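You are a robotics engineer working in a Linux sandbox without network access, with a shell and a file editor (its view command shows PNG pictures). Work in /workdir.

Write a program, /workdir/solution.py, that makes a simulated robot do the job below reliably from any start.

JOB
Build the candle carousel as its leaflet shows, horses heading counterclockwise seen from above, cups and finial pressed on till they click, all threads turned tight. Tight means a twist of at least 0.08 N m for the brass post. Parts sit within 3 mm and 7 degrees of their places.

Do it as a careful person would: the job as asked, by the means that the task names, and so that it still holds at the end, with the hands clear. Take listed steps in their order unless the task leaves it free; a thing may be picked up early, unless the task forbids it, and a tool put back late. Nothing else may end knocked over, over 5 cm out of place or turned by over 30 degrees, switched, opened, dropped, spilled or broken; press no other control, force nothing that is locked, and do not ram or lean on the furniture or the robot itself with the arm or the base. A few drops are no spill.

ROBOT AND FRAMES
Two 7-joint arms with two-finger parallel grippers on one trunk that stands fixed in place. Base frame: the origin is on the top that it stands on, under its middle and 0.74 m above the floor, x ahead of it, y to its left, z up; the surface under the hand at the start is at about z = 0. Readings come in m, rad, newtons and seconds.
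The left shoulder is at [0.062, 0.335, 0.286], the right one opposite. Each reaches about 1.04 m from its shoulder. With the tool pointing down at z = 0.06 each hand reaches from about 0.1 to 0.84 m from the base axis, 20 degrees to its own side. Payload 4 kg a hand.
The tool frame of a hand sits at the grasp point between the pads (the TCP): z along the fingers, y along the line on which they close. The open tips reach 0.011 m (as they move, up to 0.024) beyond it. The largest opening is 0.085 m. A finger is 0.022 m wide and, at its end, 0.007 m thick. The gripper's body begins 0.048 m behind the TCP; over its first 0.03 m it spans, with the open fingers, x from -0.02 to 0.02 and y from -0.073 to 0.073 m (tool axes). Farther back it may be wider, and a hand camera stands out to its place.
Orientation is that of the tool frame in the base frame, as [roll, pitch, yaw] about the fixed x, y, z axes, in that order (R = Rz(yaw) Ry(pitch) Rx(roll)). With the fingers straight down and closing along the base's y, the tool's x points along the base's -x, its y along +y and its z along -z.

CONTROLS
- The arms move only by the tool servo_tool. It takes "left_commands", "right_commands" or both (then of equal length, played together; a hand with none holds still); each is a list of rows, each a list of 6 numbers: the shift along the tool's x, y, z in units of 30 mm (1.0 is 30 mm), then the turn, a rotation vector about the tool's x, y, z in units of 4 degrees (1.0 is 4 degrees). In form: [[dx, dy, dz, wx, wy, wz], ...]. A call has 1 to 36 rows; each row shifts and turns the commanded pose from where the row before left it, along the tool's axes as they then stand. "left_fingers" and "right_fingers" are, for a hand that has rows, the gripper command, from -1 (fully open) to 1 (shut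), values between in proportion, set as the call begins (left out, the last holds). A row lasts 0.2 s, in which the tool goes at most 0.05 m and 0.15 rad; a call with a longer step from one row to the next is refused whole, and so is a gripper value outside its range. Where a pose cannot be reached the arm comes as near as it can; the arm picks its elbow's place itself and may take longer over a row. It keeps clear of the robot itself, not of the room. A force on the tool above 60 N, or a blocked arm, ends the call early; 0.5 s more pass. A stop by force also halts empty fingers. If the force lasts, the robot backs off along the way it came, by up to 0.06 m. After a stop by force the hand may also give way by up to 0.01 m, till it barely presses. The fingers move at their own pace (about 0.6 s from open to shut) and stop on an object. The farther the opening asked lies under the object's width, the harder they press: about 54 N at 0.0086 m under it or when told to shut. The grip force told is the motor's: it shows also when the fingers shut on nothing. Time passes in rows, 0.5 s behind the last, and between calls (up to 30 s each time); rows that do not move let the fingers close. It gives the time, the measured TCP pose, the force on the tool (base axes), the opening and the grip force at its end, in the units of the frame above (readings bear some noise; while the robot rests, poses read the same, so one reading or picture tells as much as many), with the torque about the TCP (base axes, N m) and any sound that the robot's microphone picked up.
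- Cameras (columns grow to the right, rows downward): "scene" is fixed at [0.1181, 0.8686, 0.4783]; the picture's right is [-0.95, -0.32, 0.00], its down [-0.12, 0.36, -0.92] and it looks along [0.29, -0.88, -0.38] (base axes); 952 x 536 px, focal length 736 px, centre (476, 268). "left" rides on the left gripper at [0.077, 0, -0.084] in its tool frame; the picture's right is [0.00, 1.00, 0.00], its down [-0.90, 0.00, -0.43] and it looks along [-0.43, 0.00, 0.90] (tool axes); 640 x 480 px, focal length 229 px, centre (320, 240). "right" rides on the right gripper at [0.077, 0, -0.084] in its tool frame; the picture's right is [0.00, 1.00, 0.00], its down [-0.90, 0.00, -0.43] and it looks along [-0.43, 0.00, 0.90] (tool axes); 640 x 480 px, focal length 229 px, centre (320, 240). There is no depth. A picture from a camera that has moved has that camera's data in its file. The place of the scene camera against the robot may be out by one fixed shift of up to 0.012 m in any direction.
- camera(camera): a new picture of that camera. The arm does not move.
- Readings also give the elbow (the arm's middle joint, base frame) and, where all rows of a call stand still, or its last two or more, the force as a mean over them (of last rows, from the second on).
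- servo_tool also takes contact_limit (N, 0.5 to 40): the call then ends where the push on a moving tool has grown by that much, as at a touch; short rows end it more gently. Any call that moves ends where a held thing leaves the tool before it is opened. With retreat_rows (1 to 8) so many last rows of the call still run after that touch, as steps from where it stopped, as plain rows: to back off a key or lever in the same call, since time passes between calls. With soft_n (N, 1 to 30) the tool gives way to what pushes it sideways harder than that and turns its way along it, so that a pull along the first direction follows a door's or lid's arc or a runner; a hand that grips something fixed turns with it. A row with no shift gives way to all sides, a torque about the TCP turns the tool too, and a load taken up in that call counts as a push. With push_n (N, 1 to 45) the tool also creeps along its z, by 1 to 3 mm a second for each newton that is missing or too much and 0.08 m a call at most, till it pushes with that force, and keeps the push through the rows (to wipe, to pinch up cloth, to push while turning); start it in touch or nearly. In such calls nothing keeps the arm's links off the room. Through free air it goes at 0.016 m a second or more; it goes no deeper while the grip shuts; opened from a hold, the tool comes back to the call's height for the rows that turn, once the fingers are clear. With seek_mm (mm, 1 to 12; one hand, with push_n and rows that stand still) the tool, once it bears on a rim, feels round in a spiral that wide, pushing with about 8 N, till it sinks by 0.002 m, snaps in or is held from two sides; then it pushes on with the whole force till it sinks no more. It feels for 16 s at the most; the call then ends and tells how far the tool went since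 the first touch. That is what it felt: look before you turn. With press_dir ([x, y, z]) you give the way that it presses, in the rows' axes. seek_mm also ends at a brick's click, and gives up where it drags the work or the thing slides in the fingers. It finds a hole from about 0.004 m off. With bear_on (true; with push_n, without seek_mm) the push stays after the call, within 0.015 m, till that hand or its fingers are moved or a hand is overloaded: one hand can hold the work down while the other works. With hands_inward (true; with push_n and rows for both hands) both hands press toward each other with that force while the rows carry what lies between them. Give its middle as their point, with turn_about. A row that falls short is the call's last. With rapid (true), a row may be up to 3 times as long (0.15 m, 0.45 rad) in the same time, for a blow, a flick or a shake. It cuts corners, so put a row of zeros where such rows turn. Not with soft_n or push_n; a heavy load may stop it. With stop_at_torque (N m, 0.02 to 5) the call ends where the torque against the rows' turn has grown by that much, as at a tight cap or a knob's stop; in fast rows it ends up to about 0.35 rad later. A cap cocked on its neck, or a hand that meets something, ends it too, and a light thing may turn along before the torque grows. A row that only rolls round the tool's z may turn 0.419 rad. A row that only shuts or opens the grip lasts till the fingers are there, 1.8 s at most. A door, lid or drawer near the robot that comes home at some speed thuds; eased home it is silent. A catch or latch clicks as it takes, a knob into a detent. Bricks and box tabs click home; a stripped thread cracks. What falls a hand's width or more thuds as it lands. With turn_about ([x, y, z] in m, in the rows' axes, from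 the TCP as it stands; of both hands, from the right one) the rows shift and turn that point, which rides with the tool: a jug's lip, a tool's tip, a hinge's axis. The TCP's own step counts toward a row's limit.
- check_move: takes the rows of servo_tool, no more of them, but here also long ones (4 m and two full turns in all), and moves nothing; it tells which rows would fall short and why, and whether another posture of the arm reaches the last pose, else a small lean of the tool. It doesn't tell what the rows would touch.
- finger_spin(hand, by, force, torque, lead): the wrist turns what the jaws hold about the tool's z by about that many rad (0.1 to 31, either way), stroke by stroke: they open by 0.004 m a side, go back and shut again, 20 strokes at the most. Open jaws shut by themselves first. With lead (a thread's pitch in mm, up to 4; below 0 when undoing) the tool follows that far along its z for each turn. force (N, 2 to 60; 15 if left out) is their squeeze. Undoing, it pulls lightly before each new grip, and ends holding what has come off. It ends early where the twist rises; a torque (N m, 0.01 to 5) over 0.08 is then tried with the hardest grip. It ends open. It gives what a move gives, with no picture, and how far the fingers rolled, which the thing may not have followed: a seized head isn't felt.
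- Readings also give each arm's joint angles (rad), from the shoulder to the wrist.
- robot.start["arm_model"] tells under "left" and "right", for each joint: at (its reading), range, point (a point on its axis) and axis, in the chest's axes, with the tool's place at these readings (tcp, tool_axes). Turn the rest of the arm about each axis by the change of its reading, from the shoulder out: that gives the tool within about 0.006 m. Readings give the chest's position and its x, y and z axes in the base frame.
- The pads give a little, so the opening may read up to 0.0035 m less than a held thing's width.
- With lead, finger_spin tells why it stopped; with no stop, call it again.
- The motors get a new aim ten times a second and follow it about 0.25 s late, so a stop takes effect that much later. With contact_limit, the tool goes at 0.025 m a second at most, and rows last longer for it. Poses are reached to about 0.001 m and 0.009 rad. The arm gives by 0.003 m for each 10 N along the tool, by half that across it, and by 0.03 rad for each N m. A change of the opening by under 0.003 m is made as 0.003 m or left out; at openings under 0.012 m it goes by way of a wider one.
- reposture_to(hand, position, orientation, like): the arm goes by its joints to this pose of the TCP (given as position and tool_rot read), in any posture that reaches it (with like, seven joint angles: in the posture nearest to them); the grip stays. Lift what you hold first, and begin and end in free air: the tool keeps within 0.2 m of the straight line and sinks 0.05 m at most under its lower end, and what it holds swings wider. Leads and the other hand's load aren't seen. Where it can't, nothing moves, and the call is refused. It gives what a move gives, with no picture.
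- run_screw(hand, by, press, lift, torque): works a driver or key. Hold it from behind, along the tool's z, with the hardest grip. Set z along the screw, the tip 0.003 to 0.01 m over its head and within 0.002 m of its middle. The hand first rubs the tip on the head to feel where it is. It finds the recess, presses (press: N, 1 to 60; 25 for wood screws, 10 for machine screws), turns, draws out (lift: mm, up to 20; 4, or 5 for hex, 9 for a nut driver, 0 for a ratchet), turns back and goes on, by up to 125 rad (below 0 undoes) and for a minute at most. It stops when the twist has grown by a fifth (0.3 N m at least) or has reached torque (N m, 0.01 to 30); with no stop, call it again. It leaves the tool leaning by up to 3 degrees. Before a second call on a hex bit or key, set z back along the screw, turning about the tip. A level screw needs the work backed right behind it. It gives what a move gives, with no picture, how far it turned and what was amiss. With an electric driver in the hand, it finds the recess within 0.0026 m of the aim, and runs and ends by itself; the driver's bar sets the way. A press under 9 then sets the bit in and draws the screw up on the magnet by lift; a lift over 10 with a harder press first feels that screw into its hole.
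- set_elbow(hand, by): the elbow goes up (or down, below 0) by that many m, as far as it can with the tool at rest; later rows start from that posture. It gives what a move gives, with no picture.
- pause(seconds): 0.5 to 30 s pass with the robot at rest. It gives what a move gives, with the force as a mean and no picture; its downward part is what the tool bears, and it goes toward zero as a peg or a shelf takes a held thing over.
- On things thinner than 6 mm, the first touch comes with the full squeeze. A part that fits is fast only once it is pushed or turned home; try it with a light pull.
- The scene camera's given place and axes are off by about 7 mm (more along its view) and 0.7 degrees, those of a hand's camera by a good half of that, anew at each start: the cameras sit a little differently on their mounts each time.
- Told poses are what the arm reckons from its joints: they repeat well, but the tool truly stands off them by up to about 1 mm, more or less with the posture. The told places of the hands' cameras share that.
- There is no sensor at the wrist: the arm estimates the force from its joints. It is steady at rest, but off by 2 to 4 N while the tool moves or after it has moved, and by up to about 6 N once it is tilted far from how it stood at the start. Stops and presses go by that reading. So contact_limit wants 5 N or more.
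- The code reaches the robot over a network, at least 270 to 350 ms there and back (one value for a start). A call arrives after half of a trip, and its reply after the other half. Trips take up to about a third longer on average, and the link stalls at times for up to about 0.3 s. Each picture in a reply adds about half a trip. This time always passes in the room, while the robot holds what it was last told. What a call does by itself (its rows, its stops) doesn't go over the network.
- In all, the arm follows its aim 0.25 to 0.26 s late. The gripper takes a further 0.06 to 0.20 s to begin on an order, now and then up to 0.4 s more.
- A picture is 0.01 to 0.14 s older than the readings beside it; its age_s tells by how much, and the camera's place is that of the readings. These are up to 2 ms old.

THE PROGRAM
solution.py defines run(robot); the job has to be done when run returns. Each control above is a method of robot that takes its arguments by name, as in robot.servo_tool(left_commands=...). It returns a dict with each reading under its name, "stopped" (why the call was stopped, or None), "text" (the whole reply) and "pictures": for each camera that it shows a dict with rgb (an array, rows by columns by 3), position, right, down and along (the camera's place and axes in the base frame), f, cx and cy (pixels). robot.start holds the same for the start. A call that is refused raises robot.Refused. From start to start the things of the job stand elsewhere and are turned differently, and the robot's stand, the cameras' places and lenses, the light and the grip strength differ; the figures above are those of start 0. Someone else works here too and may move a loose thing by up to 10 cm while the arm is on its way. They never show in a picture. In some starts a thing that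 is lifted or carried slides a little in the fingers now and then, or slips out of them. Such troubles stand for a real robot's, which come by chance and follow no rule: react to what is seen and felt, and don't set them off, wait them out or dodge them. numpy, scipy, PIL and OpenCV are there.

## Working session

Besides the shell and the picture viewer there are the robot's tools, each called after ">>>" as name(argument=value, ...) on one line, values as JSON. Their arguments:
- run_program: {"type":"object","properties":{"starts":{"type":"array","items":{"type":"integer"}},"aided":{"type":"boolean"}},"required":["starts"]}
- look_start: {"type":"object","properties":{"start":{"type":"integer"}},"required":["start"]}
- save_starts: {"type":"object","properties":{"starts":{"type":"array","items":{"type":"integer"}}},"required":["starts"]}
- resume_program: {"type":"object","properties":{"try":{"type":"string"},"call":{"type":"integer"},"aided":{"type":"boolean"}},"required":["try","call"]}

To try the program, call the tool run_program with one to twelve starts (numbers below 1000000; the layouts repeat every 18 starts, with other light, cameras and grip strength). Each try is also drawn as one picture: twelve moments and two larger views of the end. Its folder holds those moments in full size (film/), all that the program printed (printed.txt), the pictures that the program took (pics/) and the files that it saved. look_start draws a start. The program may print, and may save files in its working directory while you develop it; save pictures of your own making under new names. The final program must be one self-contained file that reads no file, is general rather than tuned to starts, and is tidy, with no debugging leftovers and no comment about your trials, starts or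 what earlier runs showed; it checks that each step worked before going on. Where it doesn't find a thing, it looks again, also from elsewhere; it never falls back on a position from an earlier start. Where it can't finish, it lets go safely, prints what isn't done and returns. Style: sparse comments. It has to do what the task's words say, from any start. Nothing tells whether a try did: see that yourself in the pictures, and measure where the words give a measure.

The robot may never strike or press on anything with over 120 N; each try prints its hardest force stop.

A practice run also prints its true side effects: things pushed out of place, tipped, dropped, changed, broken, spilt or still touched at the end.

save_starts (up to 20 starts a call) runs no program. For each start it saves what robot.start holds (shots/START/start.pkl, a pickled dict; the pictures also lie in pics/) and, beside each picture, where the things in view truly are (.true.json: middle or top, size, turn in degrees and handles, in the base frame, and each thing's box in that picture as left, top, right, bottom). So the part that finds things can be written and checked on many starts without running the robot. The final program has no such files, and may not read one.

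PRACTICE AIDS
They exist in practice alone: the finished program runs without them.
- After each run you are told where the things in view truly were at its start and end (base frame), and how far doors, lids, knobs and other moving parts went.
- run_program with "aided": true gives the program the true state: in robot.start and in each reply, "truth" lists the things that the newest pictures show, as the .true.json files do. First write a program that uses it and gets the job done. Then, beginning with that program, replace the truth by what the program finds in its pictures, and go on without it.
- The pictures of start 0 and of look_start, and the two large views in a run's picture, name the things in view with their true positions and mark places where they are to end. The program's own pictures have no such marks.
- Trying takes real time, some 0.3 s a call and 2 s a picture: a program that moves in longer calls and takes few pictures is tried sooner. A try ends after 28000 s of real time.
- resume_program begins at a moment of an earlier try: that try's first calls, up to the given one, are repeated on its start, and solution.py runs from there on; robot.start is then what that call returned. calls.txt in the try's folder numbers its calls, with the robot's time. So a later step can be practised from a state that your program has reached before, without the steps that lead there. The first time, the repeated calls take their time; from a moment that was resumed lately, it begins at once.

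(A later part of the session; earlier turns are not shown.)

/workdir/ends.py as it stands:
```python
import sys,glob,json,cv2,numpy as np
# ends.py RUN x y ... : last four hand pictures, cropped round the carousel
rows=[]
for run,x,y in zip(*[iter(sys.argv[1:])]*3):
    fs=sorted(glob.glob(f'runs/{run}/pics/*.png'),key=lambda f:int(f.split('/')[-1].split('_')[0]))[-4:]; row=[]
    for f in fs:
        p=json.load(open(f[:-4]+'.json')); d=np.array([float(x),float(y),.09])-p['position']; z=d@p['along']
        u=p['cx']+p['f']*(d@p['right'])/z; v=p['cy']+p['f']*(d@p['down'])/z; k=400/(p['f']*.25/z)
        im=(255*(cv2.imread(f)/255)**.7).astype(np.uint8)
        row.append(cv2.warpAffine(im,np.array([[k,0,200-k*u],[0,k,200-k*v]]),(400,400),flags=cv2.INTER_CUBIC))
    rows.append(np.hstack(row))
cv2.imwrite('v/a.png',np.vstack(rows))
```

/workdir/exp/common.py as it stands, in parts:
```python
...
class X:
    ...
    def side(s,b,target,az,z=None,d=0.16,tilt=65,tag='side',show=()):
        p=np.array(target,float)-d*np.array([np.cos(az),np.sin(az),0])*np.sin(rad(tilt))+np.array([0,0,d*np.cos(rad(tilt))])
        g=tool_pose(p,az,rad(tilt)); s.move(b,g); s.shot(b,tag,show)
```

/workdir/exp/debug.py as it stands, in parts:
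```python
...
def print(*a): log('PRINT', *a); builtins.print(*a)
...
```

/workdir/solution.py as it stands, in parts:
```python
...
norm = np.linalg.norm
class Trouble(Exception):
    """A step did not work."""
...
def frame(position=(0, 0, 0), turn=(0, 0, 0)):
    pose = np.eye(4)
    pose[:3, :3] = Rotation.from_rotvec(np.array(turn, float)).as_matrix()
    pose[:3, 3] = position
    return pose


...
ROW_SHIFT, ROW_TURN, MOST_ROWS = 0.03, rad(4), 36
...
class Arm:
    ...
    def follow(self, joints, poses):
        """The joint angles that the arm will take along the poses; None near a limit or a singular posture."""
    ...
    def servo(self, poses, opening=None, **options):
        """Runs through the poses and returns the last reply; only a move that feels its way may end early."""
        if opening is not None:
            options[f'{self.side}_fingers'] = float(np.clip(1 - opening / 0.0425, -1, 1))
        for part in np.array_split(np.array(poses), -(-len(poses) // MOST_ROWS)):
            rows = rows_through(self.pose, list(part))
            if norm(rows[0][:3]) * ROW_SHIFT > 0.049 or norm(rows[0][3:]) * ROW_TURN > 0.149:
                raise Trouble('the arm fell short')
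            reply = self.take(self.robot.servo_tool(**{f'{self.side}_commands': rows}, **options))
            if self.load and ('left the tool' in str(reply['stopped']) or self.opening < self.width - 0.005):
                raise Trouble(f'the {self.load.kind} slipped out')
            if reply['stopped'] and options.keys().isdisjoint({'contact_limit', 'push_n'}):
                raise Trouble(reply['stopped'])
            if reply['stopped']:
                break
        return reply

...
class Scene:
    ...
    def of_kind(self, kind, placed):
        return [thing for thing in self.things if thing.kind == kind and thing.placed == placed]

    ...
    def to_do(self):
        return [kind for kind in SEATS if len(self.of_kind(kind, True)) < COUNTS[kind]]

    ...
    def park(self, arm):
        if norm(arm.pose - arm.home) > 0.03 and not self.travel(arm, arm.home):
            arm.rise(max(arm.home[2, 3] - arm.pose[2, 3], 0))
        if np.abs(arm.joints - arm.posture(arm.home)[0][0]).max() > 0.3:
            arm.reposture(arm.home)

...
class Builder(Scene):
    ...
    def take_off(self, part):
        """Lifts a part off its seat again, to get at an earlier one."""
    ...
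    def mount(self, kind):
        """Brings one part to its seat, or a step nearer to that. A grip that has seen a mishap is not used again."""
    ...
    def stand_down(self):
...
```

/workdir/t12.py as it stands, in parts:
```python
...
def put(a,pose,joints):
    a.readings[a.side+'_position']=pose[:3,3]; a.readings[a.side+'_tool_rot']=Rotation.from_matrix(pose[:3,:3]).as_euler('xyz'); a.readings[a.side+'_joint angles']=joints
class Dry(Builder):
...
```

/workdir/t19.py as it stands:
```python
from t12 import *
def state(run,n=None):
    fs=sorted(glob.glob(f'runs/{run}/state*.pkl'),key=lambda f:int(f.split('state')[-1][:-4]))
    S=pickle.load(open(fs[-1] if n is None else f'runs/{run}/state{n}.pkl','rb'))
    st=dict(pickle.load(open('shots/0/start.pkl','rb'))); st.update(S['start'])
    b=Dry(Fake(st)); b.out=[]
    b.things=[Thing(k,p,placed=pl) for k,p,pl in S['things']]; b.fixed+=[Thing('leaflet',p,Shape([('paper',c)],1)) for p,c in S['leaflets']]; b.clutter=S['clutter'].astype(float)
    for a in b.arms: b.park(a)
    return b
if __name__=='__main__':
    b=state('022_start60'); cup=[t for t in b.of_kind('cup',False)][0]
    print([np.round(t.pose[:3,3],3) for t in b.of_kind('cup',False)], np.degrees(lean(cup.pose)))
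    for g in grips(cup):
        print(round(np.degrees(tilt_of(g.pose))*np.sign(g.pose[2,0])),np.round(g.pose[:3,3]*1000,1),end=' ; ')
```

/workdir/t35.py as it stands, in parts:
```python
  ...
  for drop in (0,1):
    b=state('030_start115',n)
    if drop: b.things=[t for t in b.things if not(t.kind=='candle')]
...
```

View /workdir/v/a.png

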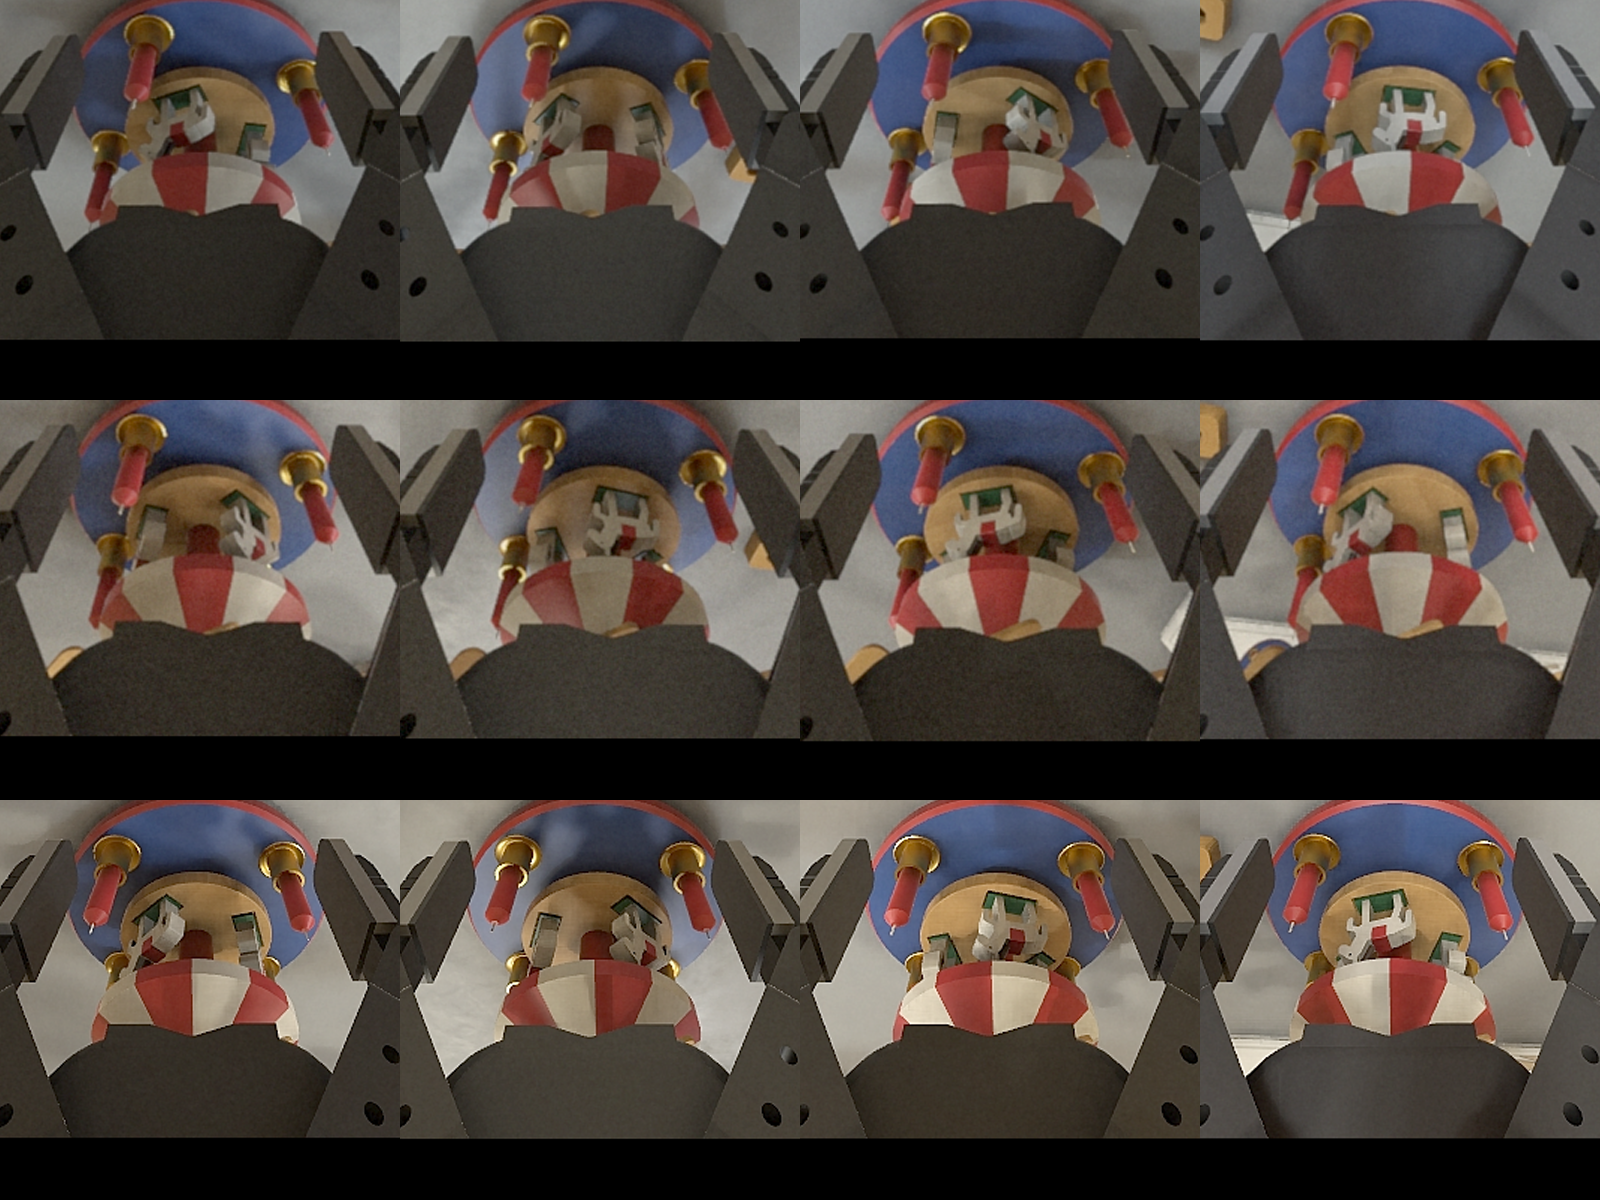

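>>> run_program(starts=[136,137,1003,2012,3025,4031,5043,6057], aided=false)

```text
start 136: the program ran to its end; ended at 1178 s after 423 calls; force stops 0; side effects: none; picture: runs/033_start136/film.png
truly, at the start (base frame, m): carousel base middle [0.321, 0.066, 0.016], turned -90.0 degrees; carousel turntable middle [0.249, 0.292, 0.067], turned 122.0 degrees; carousel horse middle [0.162, 0.151, 0.029], turned -125.0 degrees; carousel horse middle [0.317, 0.444, 0.029], turned 81.0 degrees; carousel horse middle [0.563, 0.402, 0.029], turned -162.0 degrees; striped canopy middle [0.483, 0.25, 0.021], turned -90.0 degrees; wooden fan middle [0.433, -0.155, 0.013], turned -80.0 degrees; short red candle middle [0.183, 0.006, 0.027], turned 155.0 degrees; short red candle middle [0.513, 0.068, 0.027], turned -107.0 degrees; short red candle middle [0.109, -0.191, 0.027], turned 175.0 degrees; short red candle middle [0.13, 0.03, 0.027], turned 103.0 degrees; brass post middle [0.503, 0.367, 0.086], turned 5.0 degrees; yellow finial middle [0.414, 0.369, 0.012], turned 11.0 degrees; candle cup middle [0.108, -0.049, 0.013], turned -144.0 degrees; candle cup middle [0.229, -0.124, 0.013], turned -124.0 degrees; candle block middle [0.296, -0.165, 0.008], turned -90.0 degrees
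truly, at the end (base frame, m): carousel base middle [0.316, 0.062, 0.016], turned -92.0 degrees; carousel turntable middle [0.316, 0.062, 0.103], turned 56.0 degrees; carousel horse middle [0.281, 0.045, 0.069], turned -64.0 degrees; carousel horse middle [0.319, 0.102, 0.069], turned 176.0 degrees; carousel horse middle [0.348, 0.041, 0.069], turned 57.0 degrees; striped canopy middle [0.316, 0.062, 0.127], turned -107.0 degrees; wooden fan middle [0.316, 0.062, 0.161], turned -47.0 degrees; short red candle middle [0.259, 0.124, 0.061], turned 152.0 degrees; short red candle middle [0.377, 0.119, 0.061], turned 177.0 degrees; short red candle middle [0.255, 0.005, 0.061], turned 24.0 degrees; short red candle middle [0.374, 0.001, 0.061], turned 28.0 degrees; yellow finial middle [0.316, 0.062, 0.205], turned -62.0 degrees; candle cup middle [0.259, 0.124, 0.035], turned -175.0 degrees; candle cup middle [0.255, 0.005, 0.035], turned -112.0 degrees; candle cup middle [0.378, 0.12, 0.035], turned 11.0 degrees; candle cup middle [0.373, 0.001, 0.035], turned -161.0 degrees
The carousel is built.

start 137: the program ran to its end; ended at 1241 s after 451 calls; force stops 0; side effects: none; picture: runs/033_start137/film.png
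truly, at the start (base frame, m): carousel base middle [0.357, -0.033, 0.016], turned 91.0 degrees; carousel turntable middle [0.285, 0.188, 0.067], turned -44.0 degrees; carousel horse middle [0.52, 0.277, 0.029], turned 7.0 degrees; carousel horse middle [0.301, 0.341, 0.029], turned -169.0 degrees; carousel horse middle [0.084, 0.052, 0.029], turned 132.0 degrees; striped canopy middle [0.474, 0.151, 0.021], turned -88.0 degrees; wooden fan middle [0.416, -0.257, 0.013], turned -83.0 degrees; short red candle middle [0.116, -0.029, 0.027], turned 125.0 degrees; short red candle middle [0.19, -0.135, 0.027], turned 106.0 degrees; short red candle middle [0.227, -0.159, 0.027], turned 176.0 degrees; short red candle middle [0.188, -0.269, 0.027], turned -10.0 degrees; brass post middle [0.425, 0.332, 0.086], turned 5.0 degrees; yellow finial middle [0.41, 0.251, 0.012], turned -12.0 degrees; candle cup middle [0.083, -0.174, 0.013], turned 106.0 degrees; candle cup middle [0.105, -0.242, 0.013], turned 37.0 degrees; candle cup middle [0.142, 0.029, 0.013], turned -77.0 degrees
truly, at the end (base frame, m): carousel base middle [0.356, -0.033, 0.016], turned 89.0 degrees; carousel turntable middle [0.355, -0.033, 0.103], turned -76.0 degrees; carousel horse middle [0.366, 0.004, 0.069], turned 164.0 degrees; carousel horse middle [0.382, -0.061, 0.069], turned 43.0 degrees; carousel horse middle [0.317, -0.043, 0.069], turned -76.0 degrees; striped canopy middle [0.355, -0.032, 0.127], turned -105.0 degrees; wooden fan middle [0.356, -0.033, 0.161], turned 29.0 degrees; short red candle middle [0.416, 0.025, 0.061], turned 124.0 degrees; short red candle middle [0.297, 0.027, 0.061], turned 29.0 degrees; short red candle middle [0.296, -0.091, 0.061], turned 25.0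 degrees; short red candle middle [0.414, -0.093, 0.061], turned -86.0 degrees; yellow finial middle [0.356, -0.033, 0.205], turned 164.0 degrees; candle cup middle [0.416, 0.026, 0.035], turned 150.0 degrees; candle cup middle [0.295, -0.091, 0.035], turned 129.0 degrees; candle cup middle [0.297, 0.028, 0.035], turned 57.0 degrees; candle cup middle [0.414, -0.093, 0.035], turned 10.0 degrees
The carousel is built.

start 1003: the program ran to its end; ended at 1190 s after 427 calls; force stops 0; side effects: none; picture: runs/033_start1003/film.png
truly, at the start (base frame, m): carousel base middle [0.333, 0.07, 0.016], turned -90.0 degrees; carousel turntable middle [0.279, 0.308, 0.067], turned -31.0 degrees; carousel horse middle [0.139, 0.159, 0.029], turned 71.0 degrees; carousel horse middle [0.384, 0.391, 0.029], turned 78.0 degrees; carousel horse middle [0.386, 0.502, 0.029], turned -64.0 degrees; striped canopy middle [0.483, 0.25, 0.021], turned -90.0 degrees; wooden fan middle [0.433, -0.155, 0.013], turned -80.0 degrees; short red candle middle [0.508, -0.022, 0.027], turned 100.0 degrees; short red candle middle [0.158, 0.077, 0.027], turned -155.0 degrees; short red candle middle [0.171, -0.285, 0.027], turned 12.0 degrees; short red candle middle [0.286, -0.289, 0.027], turned -84.0 degrees; brass post middle [0.463, 0.435, 0.086], turned 18.0 degrees; yellow finial middle [0.474, 0.369, 0.012], turned 63.0 degrees; candle cup middle [0.116, 0.017, 0.013], turned -173.0 degrees; candle cup middle [0.159, -0.117, 0.013], turned 177.0 degrees; candle cup middle [0.17, -0.034, 0.013], turned 80.0 degrees
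truly, at the end (base frame, m): carousel base middle [0.329, 0.07, 0.016], turned -96.0 degrees; carousel turntable middle [0.329, 0.07, 0.103], turned 84.0 degrees; carousel horse middle [0.314, 0.106, 0.069], turned -156.0 degrees; carousel horse middle [0.306, 0.039, 0.069], turned -36.0 degrees; carousel horse middle [0.367, 0.066, 0.069], turned 84.0 degrees; striped canopy middle [0.33, 0.07, 0.127], turned -66.0 degrees; wooden fan middle [0.329, 0.07, 0.161], turned 130.0 degrees; short red candle middle [0.264, 0.017, 0.061], turned -56.0 degrees; short red candle middle [0.393, 0.123, 0.061], turned 125.0 degrees; short red candle middle [0.275, 0.135, 0.061], turned -68.0 degrees; short red candle middle [0.381, 0.005, 0.061], turned 19.0 degrees; brass post middle [0.329, 0.07, 0.108], turned -135.0 degrees; yellow finial middle [0.329, 0.07, 0.205], turned -156.0 degrees; candle cup middle [0.381, 0.005, 0.035], turned 157.0 degrees; candle cup middle [0.276, 0.135, 0.035], turned 32.0 degrees; candle cup middle [0.394, 0.123, 0.035], turned -166.0 degrees
The carousel is built.

start 2012: the program ran to its end; ended at 1192 s after 441 calls; force stops 0; side effects: none; picture: runs/033_start2012/film.png
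truly, at the start (base frame, m): carousel base middle [0.333, -0.03, 0.016], turned -90.0 degrees; carousel turntable middle [0.2, 0.25, 0.067], turned 72.0 degrees; carousel horse middle [0.281, 0.118, 0.029], turned -172.0 degrees; carousel horse middle [0.166, 0.087, 0.029], turned 156.0 degrees; carousel horse middle [0.434, 0.338, 0.029], turned -39.0 degrees; striped canopy middle [0.41, 0.183, 0.021], turned -76.0 degrees; wooden fan middle [0.433, -0.255, 0.013], turned -80.0 degrees; short red candle middle [0.495, 0.083, 0.027], turned -7.0 degrees; short red candle middle [0.189, -0.099, 0.027], turned 29.0 degrees; short red candle middle [0.144, -0.078, 0.027], turned -97.0 degrees; short red candle middle [0.178, -0.181, 0.027], turned 28.0 degrees; brass post middle [0.517, 0.257, 0.086], turned 1.0 degrees; yellow finial middle [0.536, 0.313, 0.012], turned 34.0 degrees; candle cup middle [0.094, -0.199, 0.013], turned 162.0 degrees; candle cup middle [0.181, -0.013, 0.013], turned 83.0 degrees; candle cup middle [0.087, -0.018, 0.013], turned 42.0 degrees
truly, at the end (base frame, m): carousel base middle [0.332, -0.027, 0.016], turned -92.0 degrees; carousel turntable middle [0.332, -0.027, 0.103], turned 72.0 degrees; carousel horse middle [0.368, -0.039, 0.069], turned 73.0 degrees; carousel horse middle [0.303, -0.053, 0.069], turned -47.0 degrees; carousel horse middle [0.324, 0.011, 0.069], turned -169.0 degrees; striped canopy middle [0.331, -0.027, 0.127], turned -92.0 degrees; wooden fan middle [0.332, -0.027, 0.161], turned -91.0 degrees; short red candle middle [0.275, 0.034, 0.061], turned -8.0 degrees; short red candle middle [0.271, -0.085, 0.061], turned -121.0 degrees; short red candle middle [0.393, 0.031, 0.061], turned -176.0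 degrees; short red candle middle [0.39, -0.088, 0.061], turned -49.0 degrees; brass post middle [0.332, -0.027, 0.108], turned -146.0 degrees; yellow finial middle [0.332, -0.027, 0.205], turned 178.0 degrees; candle cup middle [0.393, 0.03, 0.035], turned 167.0 degrees; candle cup middle [0.39, -0.088, 0.035], turned 56.0 degrees; candle cup middle [0.274, 0.034, 0.035], turned 110.0 degrees
The carousel is built.

start 3025: the program ran to its end; ended at 1398 s after 499 calls; force stops 0; side effects: none; picture: runs/033_start3025/film.png
truly, at the start (base frame, m): carousel base middle [0.333, 0.17, 0.016], turned -90.0 degrees; carousel turntable middle [0.31, 0.395, 0.067], turned -77.0 degrees; carousel horse middle [0.225, 0.528, 0.029], turned -10.0 degrees; carousel horse middle [0.309, 0.603, 0.029], turned 155.0 degrees; carousel horse middle [0.085, 0.25, 0.029], turned 172.0 degrees; striped canopy middle [0.459, 0.388, 0.021], turned -98.0 degrees; wooden fan middle [0.433, -0.055, 0.013], turned -80.0 degrees; short red candle middle [0.177, -0.124, 0.027], turned -155.0 degrees; short red candle middle [0.181, 0.002, 0.027], turned 85.0 degrees; short red candle middle [0.212, -0.079, 0.027], turned -65.0 degrees; short red candle middle [0.105, 0.072, 0.027], turned -65.0 degrees; brass post middle [0.426, 0.502, 0.086], turned -1.0 degrees; yellow finial middle [0.491, 0.283, 0.012], turned 38.0 degrees; candle cup middle [0.236, 0.023, 0.013], turned 121.0 degrees; candle cup middle [0.102, -0.078, 0.013], turned -82.0 degrees; candle cup middle [0.099, -0.186, 0.013], turned 174.0 degrees
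truly, at the end (base frame, m): carousel base middle [0.329, 0.169, 0.016], turned -98.0 degrees; carousel turntable middle [0.329, 0.169, 0.103], turned -21.0 degrees; carousel horse middle [0.315, 0.133, 0.069], turned -21.0 degrees; carousel horse middle [0.304, 0.199, 0.069], turned -142.0 degrees; carousel horse middle [0.367, 0.176, 0.069], turned 100.0 degrees; striped canopy middle [0.33, 0.17, 0.127], turned -144.0 degrees; wooden fan middle [0.329, 0.169, 0.161], turned 67.0 degrees; short red candle middle [0.397, 0.219, 0.061], turned -133.0 degrees; short red candle middle [0.279, 0.237, 0.061], turned -164.0 degrees; short red candle middle [0.38, 0.103, 0.061], turned -145.0 degrees; short red candle middle [0.262, 0.12, 0.061], turned 145.0 degrees; brass post middle [0.329, 0.169, 0.108], turned 134.0 degrees; yellow finial middle [0.329, 0.169, 0.205], turned -158.0 degrees; candle cup middle [0.279, 0.237, 0.035], turned -113.0 degrees; candle cup middle [0.38, 0.102, 0.035], turned 15.0 degrees; candle cup middle [0.262, 0.119, 0.035], turned 14.0 degrees
Trouble: the post slipped out
The carousel is built.

start 4031: the program ran to its end; ended at 1266 s after 456 calls; force stops 0; side effects: none; picture: runs/033_start4031/film.png
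truly, at the start (base frame, m): carousel base middle [0.333, 0.17, 0.016], turned -90.0 degrees; carousel turntable middle [0.22, 0.396, 0.067], turned -79.0 degrees; carousel horse middle [0.254, 0.604, 0.029], turned -38.0 degrees; carousel horse middle [0.336, 0.464, 0.029], turned -94.0 degrees; carousel horse middle [0.469, 0.52, 0.029], turned -131.0 degrees; striped canopy middle [0.483, 0.35, 0.021], turned -90.0 degrees; wooden fan middle [0.429, -0.059, 0.013], turned -87.0 degrees; short red candle middle [0.105, 0.243, 0.027], turned 162.0 degrees; short red candle middle [0.059, 0.058, 0.027], turned 125.0 degrees; short red candle middle [0.128, 0.069, 0.027], turned -69.0 degrees; short red candle middle [0.236, 0.011, 0.027], turned 179.0 degrees; brass post middle [0.544, 0.447, 0.086], turned -29.0 degrees; yellow finial middle [0.346, 0.403, 0.012], turned -173.0 degrees; candle cup middle [0.51, 0.194, 0.013], turned 65.0 degrees; candle cup middle [0.117, 0.167, 0.013], turned 148.0 degrees; candle cup middle [0.131, -0.119, 0.013], turned -129.0 degrees
truly, at the end (base frame, m): carousel base middle [0.341, 0.173, 0.016], turned -103.0 degrees; carousel turntable middle [0.341, 0.173, 0.103], turned -20.0 degrees; carousel horse middle [0.327, 0.137, 0.069], turned -20.0 degrees; carousel horse middle [0.315, 0.203, 0.069], turned -140.0 degrees; carousel horse middle [0.379, 0.18, 0.069], turned 101.0 degrees; striped canopy middle [0.341, 0.174, 0.127], turned -178.0 degrees; wooden fan middle [0.341, 0.172, 0.161], turned -163.0 degrees; short red candle middle [0.385, 0.101, 0.061], turned 148.0 degrees; short red candle middle [0.296, 0.244, 0.061], turned -46.0 degrees; short red candle middle [0.27, 0.129, 0.061], turned 128.0 degrees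; short red candle middle [0.413, 0.217, 0.061], turned -165.0 degrees; brass post middle [0.341, 0.173, 0.108], turned 172.0 degrees; yellow finial middle [0.341, 0.173, 0.205], turned 76.0 degrees; candle cup middle [0.269, 0.129, 0.035], turned -69.0 degrees; candle cup middle [0.297, 0.244, 0.035], turned -91.0 degrees; candle cup middle [0.385, 0.101, 0.035], turned -177.0 degrees
Trouble: the candle has slid in the fingers
The carousel is built.

start 5043: the program ran to its end; ended at 1231 s after 459 calls; force stops 0; side effects: none; picture: runs/033_start5043/film.png
truly, at the start (base frame, m): carousel base middle [0.333, 0.07, 0.016], turned -90.0 degrees; carousel turntable middle [0.313, 0.304, 0.067], turned 85.0 degrees; carousel horse middle [0.357, 0.415, 0.029], turned 130.0 degrees; carousel horse middle [0.505, 0.389, 0.029], turned -43.0 degrees; carousel horse middle [0.251, 0.449, 0.029], turned -75.0 degrees; striped canopy middle [0.451, 0.267, 0.021], turned 1.0 degrees; wooden fan middle [0.433, -0.155, 0.013], turned -80.0 degrees; short red candle middle [0.089, 0.007, 0.027], turned -168.0 degrees; short red candle middle [0.198, -0.059, 0.027], turned 14.0 degrees; short red candle middle [0.23, -0.101, 0.027], turned -21.0 degrees; brass post middle [0.449, 0.365, 0.086], turned 0.0 degrees; yellow finial middle [0.486, 0.134, 0.012], turned -28.0 degrees; candle cup middle [0.129, 0.083, 0.013], turned 35.0 degrees; candle cup middle [0.482, 0.004, 0.013], turned 177.0 degrees; candle cup middle [0.122, -0.194, 0.013], turned -79.0 degrees; candle cup middle [0.206, -0.231, 0.013], turned -99.0 degrees
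truly, at the end (base frame, m): carousel base middle [0.33, 0.071, 0.016], turned -93.0 degrees; carousel turntable middle [0.33, 0.071, 0.103], turned -48.0 degrees; carousel horse middle [0.301, 0.045, 0.069], turned -48.0 degrees; carousel horse middle [0.367, 0.058, 0.069], turned 72.0 degrees; carousel horse middle [0.322, 0.109, 0.069], turned -169.0 degrees; striped canopy middle [0.33, 0.071, 0.127], turned 113.0 degrees; wooden fan middle [0.33, 0.071, 0.161], turned 102.0 degrees; short red candle middle [0.274, 0.133, 0.061], turned -63.0 degrees; short red candle middle [0.267, 0.015, 0.061], turned -140.0 degrees; short red candle middle [0.392, 0.126, 0.061], turned -99.0 degrees; short red candle middle [0.386, 0.008, 0.061], turned 133.0 degrees; brass post middle [0.33, 0.071, 0.108], turned -147.0 degrees; yellow finial middle [0.33, 0.071, 0.205], turned -63.0 degrees; candle cup middle [0.274, 0.134, 0.035], turned -12.0 degrees; candle cup middle [0.386, 0.008, 0.035], turned -170.0 degrees; candle cup middle [0.267, 0.015, 0.035], turned 159.0 degrees
The carousel is built.

start 6057: the program ran to its end; ended at 1388 s after 495 calls; force stops 0; side effects: none; picture: runs/033_start6057/film.png
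truly, at the start (base frame, m): carousel base middle [0.333, -0.03, 0.016], turned -90.0 degrees; carousel turntable middle [0.264, 0.389, 0.067], turned 151.0 degrees; carousel horse middle [0.337, 0.247, 0.029], turned -58.0 degrees; carousel horse middle [0.21, 0.168, 0.029], turned 103.0 degrees; carousel horse middle [0.091, 0.027, 0.029], turned -69.0 degrees; striped canopy middle [0.447, 0.163, 0.021], turned -88.0 degrees; wooden fan middle [0.419, -0.261, 0.013], turned 2.0 degrees; short red candle middle [0.242, 0.112, 0.027], turned -98.0 degrees; short red candle middle [0.209, -0.354, 0.027], turned -114.0 degrees; short red candle middle [0.126, -0.11, 0.027], turned 155.0 degrees; short red candle middle [0.172, -0.475, 0.027], turned 41.0 degrees; brass post middle [0.406, 0.348, 0.086], turned -28.0 degrees; yellow finial middle [0.499, -0.05, 0.012], turned 157.0 degrees; candle cup middle [0.186, -0.085, 0.013], turned -60.0 degrees; candle cup middle [0.163, 0.003, 0.013], turned -6.0 degrees; candle cup middle [0.077, -0.061, 0.013], turned 64.0 degrees
truly, at the end (base frame, m): carousel base middle [0.334, -0.03, 0.016], turned -87.0 degrees; carousel turntable middle [0.334, -0.03, 0.103], turned -140.0 degrees; carousel horse middle [0.309, 0.001, 0.069], turned -140.0 degrees; carousel horse middle [0.373, -0.023, 0.069], turned 100.0 degrees; carousel horse middle [0.321, -0.066, 0.069], turned -20.0 degrees; striped canopy middle [0.334, -0.03, 0.127], turned -162.0 degrees; wooden fan middle [0.334, -0.029, 0.161], turned -42.0 degrees; short red candle middle [0.39, 0.033, 0.061], turned -171.0 degrees; short red candle middle [0.271, 0.026, 0.061], turned 83.0 degrees; short red candle middle [0.396, -0.086, 0.061], turned -150.0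 degrees; candle cup middle [0.39, 0.033, 0.035], turned -12.0 degrees; candle cup middle [0.271, 0.026, 0.035], turned 101.0 degrees; candle cup middle [0.397, -0.086, 0.035], turned 132.0 degrees; steel tower middle [0.443, -0.545, 0.066], turned -90.0 degrees; steel basin middle [0.308, -0.495, 0.016], turned -90.0 degrees; plastic auger middle [0.508, -0.6, 0.057], turned -90.0 degrees
Trouble: the cup is not where it was
The carousel is built.
```

```bash
cd /workdir && python3 ends.py 033_start6057 .334 -.03 && python3 -c "
import cv2,numpy as np,glob,json
a=cv2.imread('v/a.png'); f=sorted(glob.glob('runs/033_start6057/film/*.png'))[-1]; b=cv2.imread(f); print(f,b.shape)
fs=sorted(glob.glob('runs/033_start6057/pics/*.png'),key=lambda f:int(f.split('/')[-1].split('_')[0])); c=cv2.imread(fs[-5]); print(fs[-5])
b=cv2.resize(b,(int(b.shape[1]*480/b.shape[0]),480)); r=np.hstack([b,c]); r=cv2.resize(r,(1200,int(480*1200/r.shape[1])))
cv2.imwrite('v/a.png',np.vstack([cv2.resize(a,(1200,300)),r]))"
```

```text
runs/033_start6057/film/11_1388s.png (400, 640, 3)
runs/033_start6057/pics/538_left.png
```

View /workdir/v/a.png

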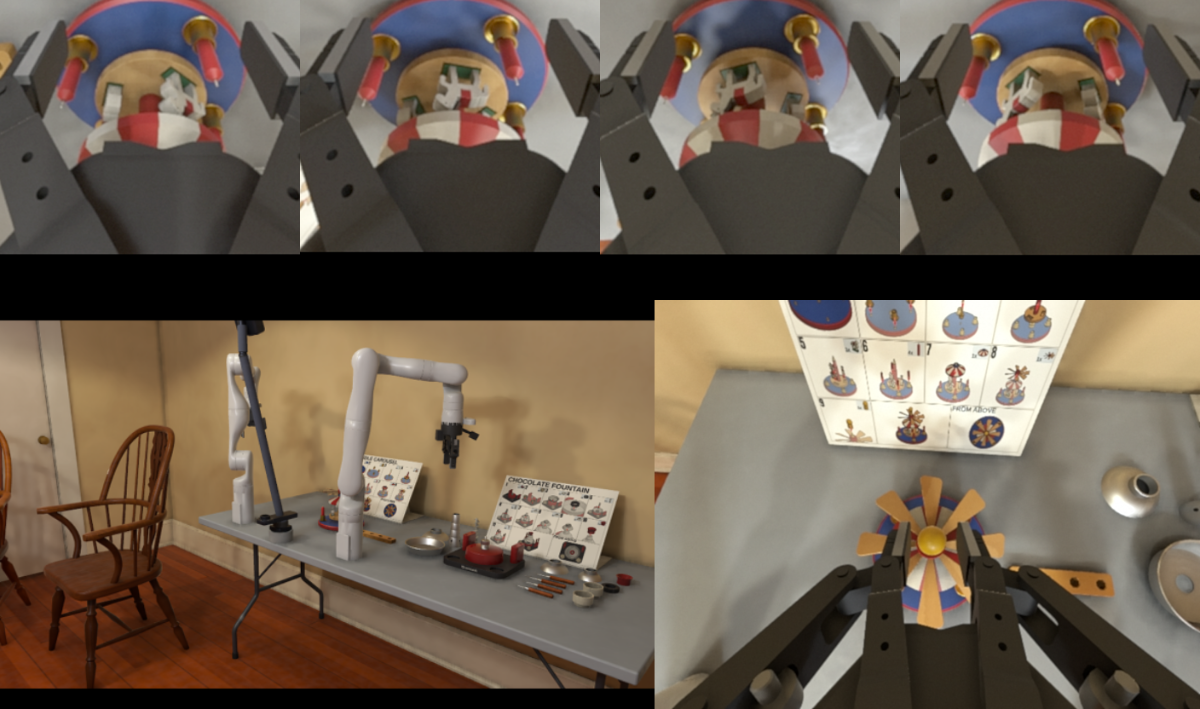

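```bash
cd /workdir && export OMP_NUM_THREADS=1 OPENBLAS_NUM_THREADS=1 && cat > t36.py <<'EOF'
from t19 import *
import dev
def kinematic(b):
    log=[]
    def servo_tool(**k):
        a=b.arms['right_commands' in k]; pose=a.pose; poses=[]
        for r in k[a.side+'_commands']:
            pose=pose@frame(np.array(r[:3])*ROW_SHIFT,np.array(r[3:])*ROW_TURN); poses.append(pose)
        track=a.follow(a.joints,poses); put(a,pose,track[-1] if track else a.joints)
        f=k.get(a.side+'_fingers')
        if f is not None: a.readings[a.side+'_width']=max(.0425*(1-f),a.width if a.load or f>.5 else 0)
        log.append((a.side[0],np.round(pose[:3,3]*1000).astype(int).tolist(),round(a.opening*1000)))
        return {'stopped':None}
    b.robot.servo_tool=servo_tool
    return log
b=state('030_start115',703); log=kinematic(b)
f0=b.fetch
def fetch(p): f0(p); p.arm.readings[p.arm.side+'_width']=p.width
b.fetch=fetch; b.turn_turntable=lambda parts:False
for n in range(12):
    if not b.to_do(): break
    b.mount(b.to_do()[0]); b.park(b.arm)
print(b.out,b.to_do())
# cannot finish, load in the hand, and no place found for it
b=state('030_start115',703); log=kinematic(b); b.fetch=lambda p,b=b:(Dry.fetch(b,p),p.arm.readings.__setitem__(p.arm.side+'_width',p.width))
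b.take_off(b.of_kind('candle',True)[0])
def refuse(stops): raise Trouble('no room')
b.set_down=refuse; b.stand_down(); print(log,b.arm.load)
EOF
python3 t36.py; cmp solution.py runs/033_start136/solution.py && cmp solution.py runs/031_start120/solution.py && echo same; grep -n "open(\|truth\|pickle\|import " solution.py; grep -h Trouble runs/03[123]*/printed.txt | sort | uniq -c; grep -l Trouble runs/03[123]*/printed.txt | wc -l
```

```text
['can l0 STAGE[ 0.42 -0.12]0', 'hor r42W STAGE[0.36 0.28]60', 'hor r30>30', 'can l0>0', 'can l0>0', 'fan l0>0', 'DRAG finial [ 0.47 -0.04]', 'fin r-38>50'] []
[('l', [275, 11, 141], 14), ('l', [275, 11, 141], 14), ('l', [275, 11, 201], 14), ('l', [275, 11, 201], 14), ('l', [275, 11, 261], 14), ('l', [275, 11, 189], 14), ('l', [275, 11, 119], 14), ('l', [275, 11, 49], 14), ('l', [275, 11, 49], 21), ('l', [275, 11, 104], 21)] None
same
2:import itertools
3:from collections import Counter, namedtuple
5:import cv2
6:import numpy as np
7:from scipy import ndimage
8:from scipy.optimize import least_squares
9:from scipy.spatial import ConvexHull
10:from scipy.spatial.distance import cdist
11:from scipy.spatial.transform import Rotation
      3 Trouble: the candle has slid in the fingers
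      4 Trouble: the cup is not where it was
      1 Trouble: the fan is not where it was
      1 Trouble: the finial slipped out
      1 Trouble: the horse does not go in
      2 Trouble: the horse is not to be seen in its place
      2 Trouble: the horse slipped out
      1 Trouble: the post slipped out
      1 Trouble: the turntable slipped out
8
```

```bash
cd /workdir && cat > j2.py <<'EOF'
import numpy as np
# start | base x y yaw | turntable x y yaw | horses x y yaw | things on the post x y | candles and cups x y
D='''121|336 70 -90|336 70 -162|325 107 -162 310 41 -44 374 62 78|336 71 337 70 336 70|395 130 396 12 277 11 276 129 277 129 396 11
123|366 -8 -91|366 -8 17|393 21 136 378 -45 17 329 1 -102|367 -7 366 -8|426 51 308 52 306 -66 425 -68 308 53
125|345 168 -97|345 168 -22|331 132 -22 320 199 -142 383 173 98|345 168|278 116 293 234 411 220 397 102 292 234 279 116
126|332 -34 -93|333 -34 -169|304 -59 -49 326 5 -169 370 -47 71|333 -34 333 -33 332 -34|394 23 270 -91 389 -96 276 28 270 -90
127|338 173 -91|338 173 -18|326 136 -17 312 202 -138 376 182 102|338 173 338 174|398 231 280 234 277 115 396 112 279 234
128|335 69 -94|335 69 129|341 30 9 366 93 130 299 83 -112|335 69 336 68|279 132 272 13 390 5 398 124 390 6 271 13
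129|332 65 -91|332 65 -48|302 39 -47 369 53 72 324 103 -168|332 65 331 65|274 126 272 7 393 123 390 4 271 7
130|336 371 -97|336 370 12|299 382 -108 345 332 12 365 396 134|336 370 335 370|285 437 387 304 269 319 403 422 402 422
131|336 -137 -91|336 -137 45|346 -100 166 299 -148 -74 363 -165 45|337 -137 336 -137|277 -77 396 -79 276 -196 394 -197 396 -78
132|339 170 -94|339 170 157|301 166 -83 355 206 157|340 171 340 170 339 170|403 226 276 115 284 234 394 107 403 225
133|333 67 -94|332 67 -157|370 62 83 317 103 -156|332 66 333 67|278 130 388 4 396 122 278 131 269 12
134|330 68 -94|330 68 11|359 93 131 293 80 -109 338 29 11|330 67 330 68|394 123 385 5 266 13 275 131 275 132
135|329 -31 -90|329 -32 48|358 -58 49 337 6 167 292 -43 -72|329 -32 329 -31|388 29 269 27 389 -91 388 28 269 28
136|316 62 -92|316 62 56|281 45 -64 319 102 176 348 41 57|316 62|259 124 377 119 255 5 374 1 378 120 373 1
137|356 -33 89|355 -33 -76|366 4 164 382 -61 43 317 -43 -76|355 -32 356 -33|416 25 297 27 296 -91 414 -93 416 26 295 -91 297 28
1003|329 70 -96|329 70 84|314 106 -156 306 39 -36 367 66 84|330 70 329 70|264 17 393 123 275 135 381 5 276 135 394 123
2012|332 -27 -92|332 -27 72|368 -39 73 303 -53 -47 324 11 -169|331 -27 332 -27|275 34 271 -85 393 31 390 -88 393 30 274 34
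3025|329 169 -98|329 169 -21|315 133 -21 304 199 -142 367 176 100|330 170 329 169|397 219 279 237 380 103 262 120 380 102 262 119
4031|341 173 -103|341 173 -20|327 137 -20 315 203 -140 379 180 101|341 174 341 172|385 101 296 244 270 129 413 217 269 129 297 244
5043|330 71 -93|330 71 -48|301 45 -48 367 58 72 322 109 -169|330 71|274 133 267 15 392 126 386 8 274 134
6057|334 -30 -87|334 -30 -140|309 1 -140 373 -23 100 321 -66 -20|334 -30 334 -29|390 33 271 26 396 -86 397 -86'''
ring=lambda r,a:r*np.c_[np.cos(np.radians(a)),np.sin(np.radians(a))]
out=[]
for l in D.split('\n'):
    s,b,t,h,c,k=[np.array(p.split(),float) for p in l.split('|')]
    e=[np.linalg.norm(p-b[:2]) for p in [t[:2],*c.reshape(-1,2)]]; a=[]
    e+=[np.linalg.norm(p-b[:2]-ring(84,b[2]+np.array([45,135,225,315])),axis=1).min() for p in k.reshape(-1,2)]
    for p in h.reshape(-1,3):
        A=t[2]+np.array([30,150,270]); d=np.linalg.norm(p[:2]-t[:2]-ring(39.1,A),axis=1); e.append(d.min()); a.append(abs((p[2]-A[d.argmin()]-90+180)%360-180))
    out.append('%d: %.1f mm %.0f deg'%(s[0],max(e),max(a)))
print('; '.join(out))
EOF
python3 j2.py; cmp solution.py solution_031.py
```

```text
121: 1.5 mm 2 deg; 123: 1.4 mm 1 deg; 125: 1.3 mm 0 deg; 126: 1.4 mm 0 deg; 127: 1.0 mm 1 deg; 128: 1.4 mm 1 deg; 129: 1.0 mm 1 deg; 130: 1.4 mm 2 deg; 131: 1.2 mm 1 deg; 132: 1.4 mm 0 deg; 133: 1.4 mm 1 deg; 134: 1.0 mm 0 deg; 135: 1.5 mm 1 deg; 136: 1.0 mm 1 deg; 137: 1.4 mm 1 deg; 1003: 1.3 mm 0 deg; 2012: 1.2 mm 1 deg; 3025: 1.6 mm 1 deg; 4031: 1.0 mm 1 deg; 5043: 1.3 mm 1 deg; 6057: 1.1 mm 0 deg
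```

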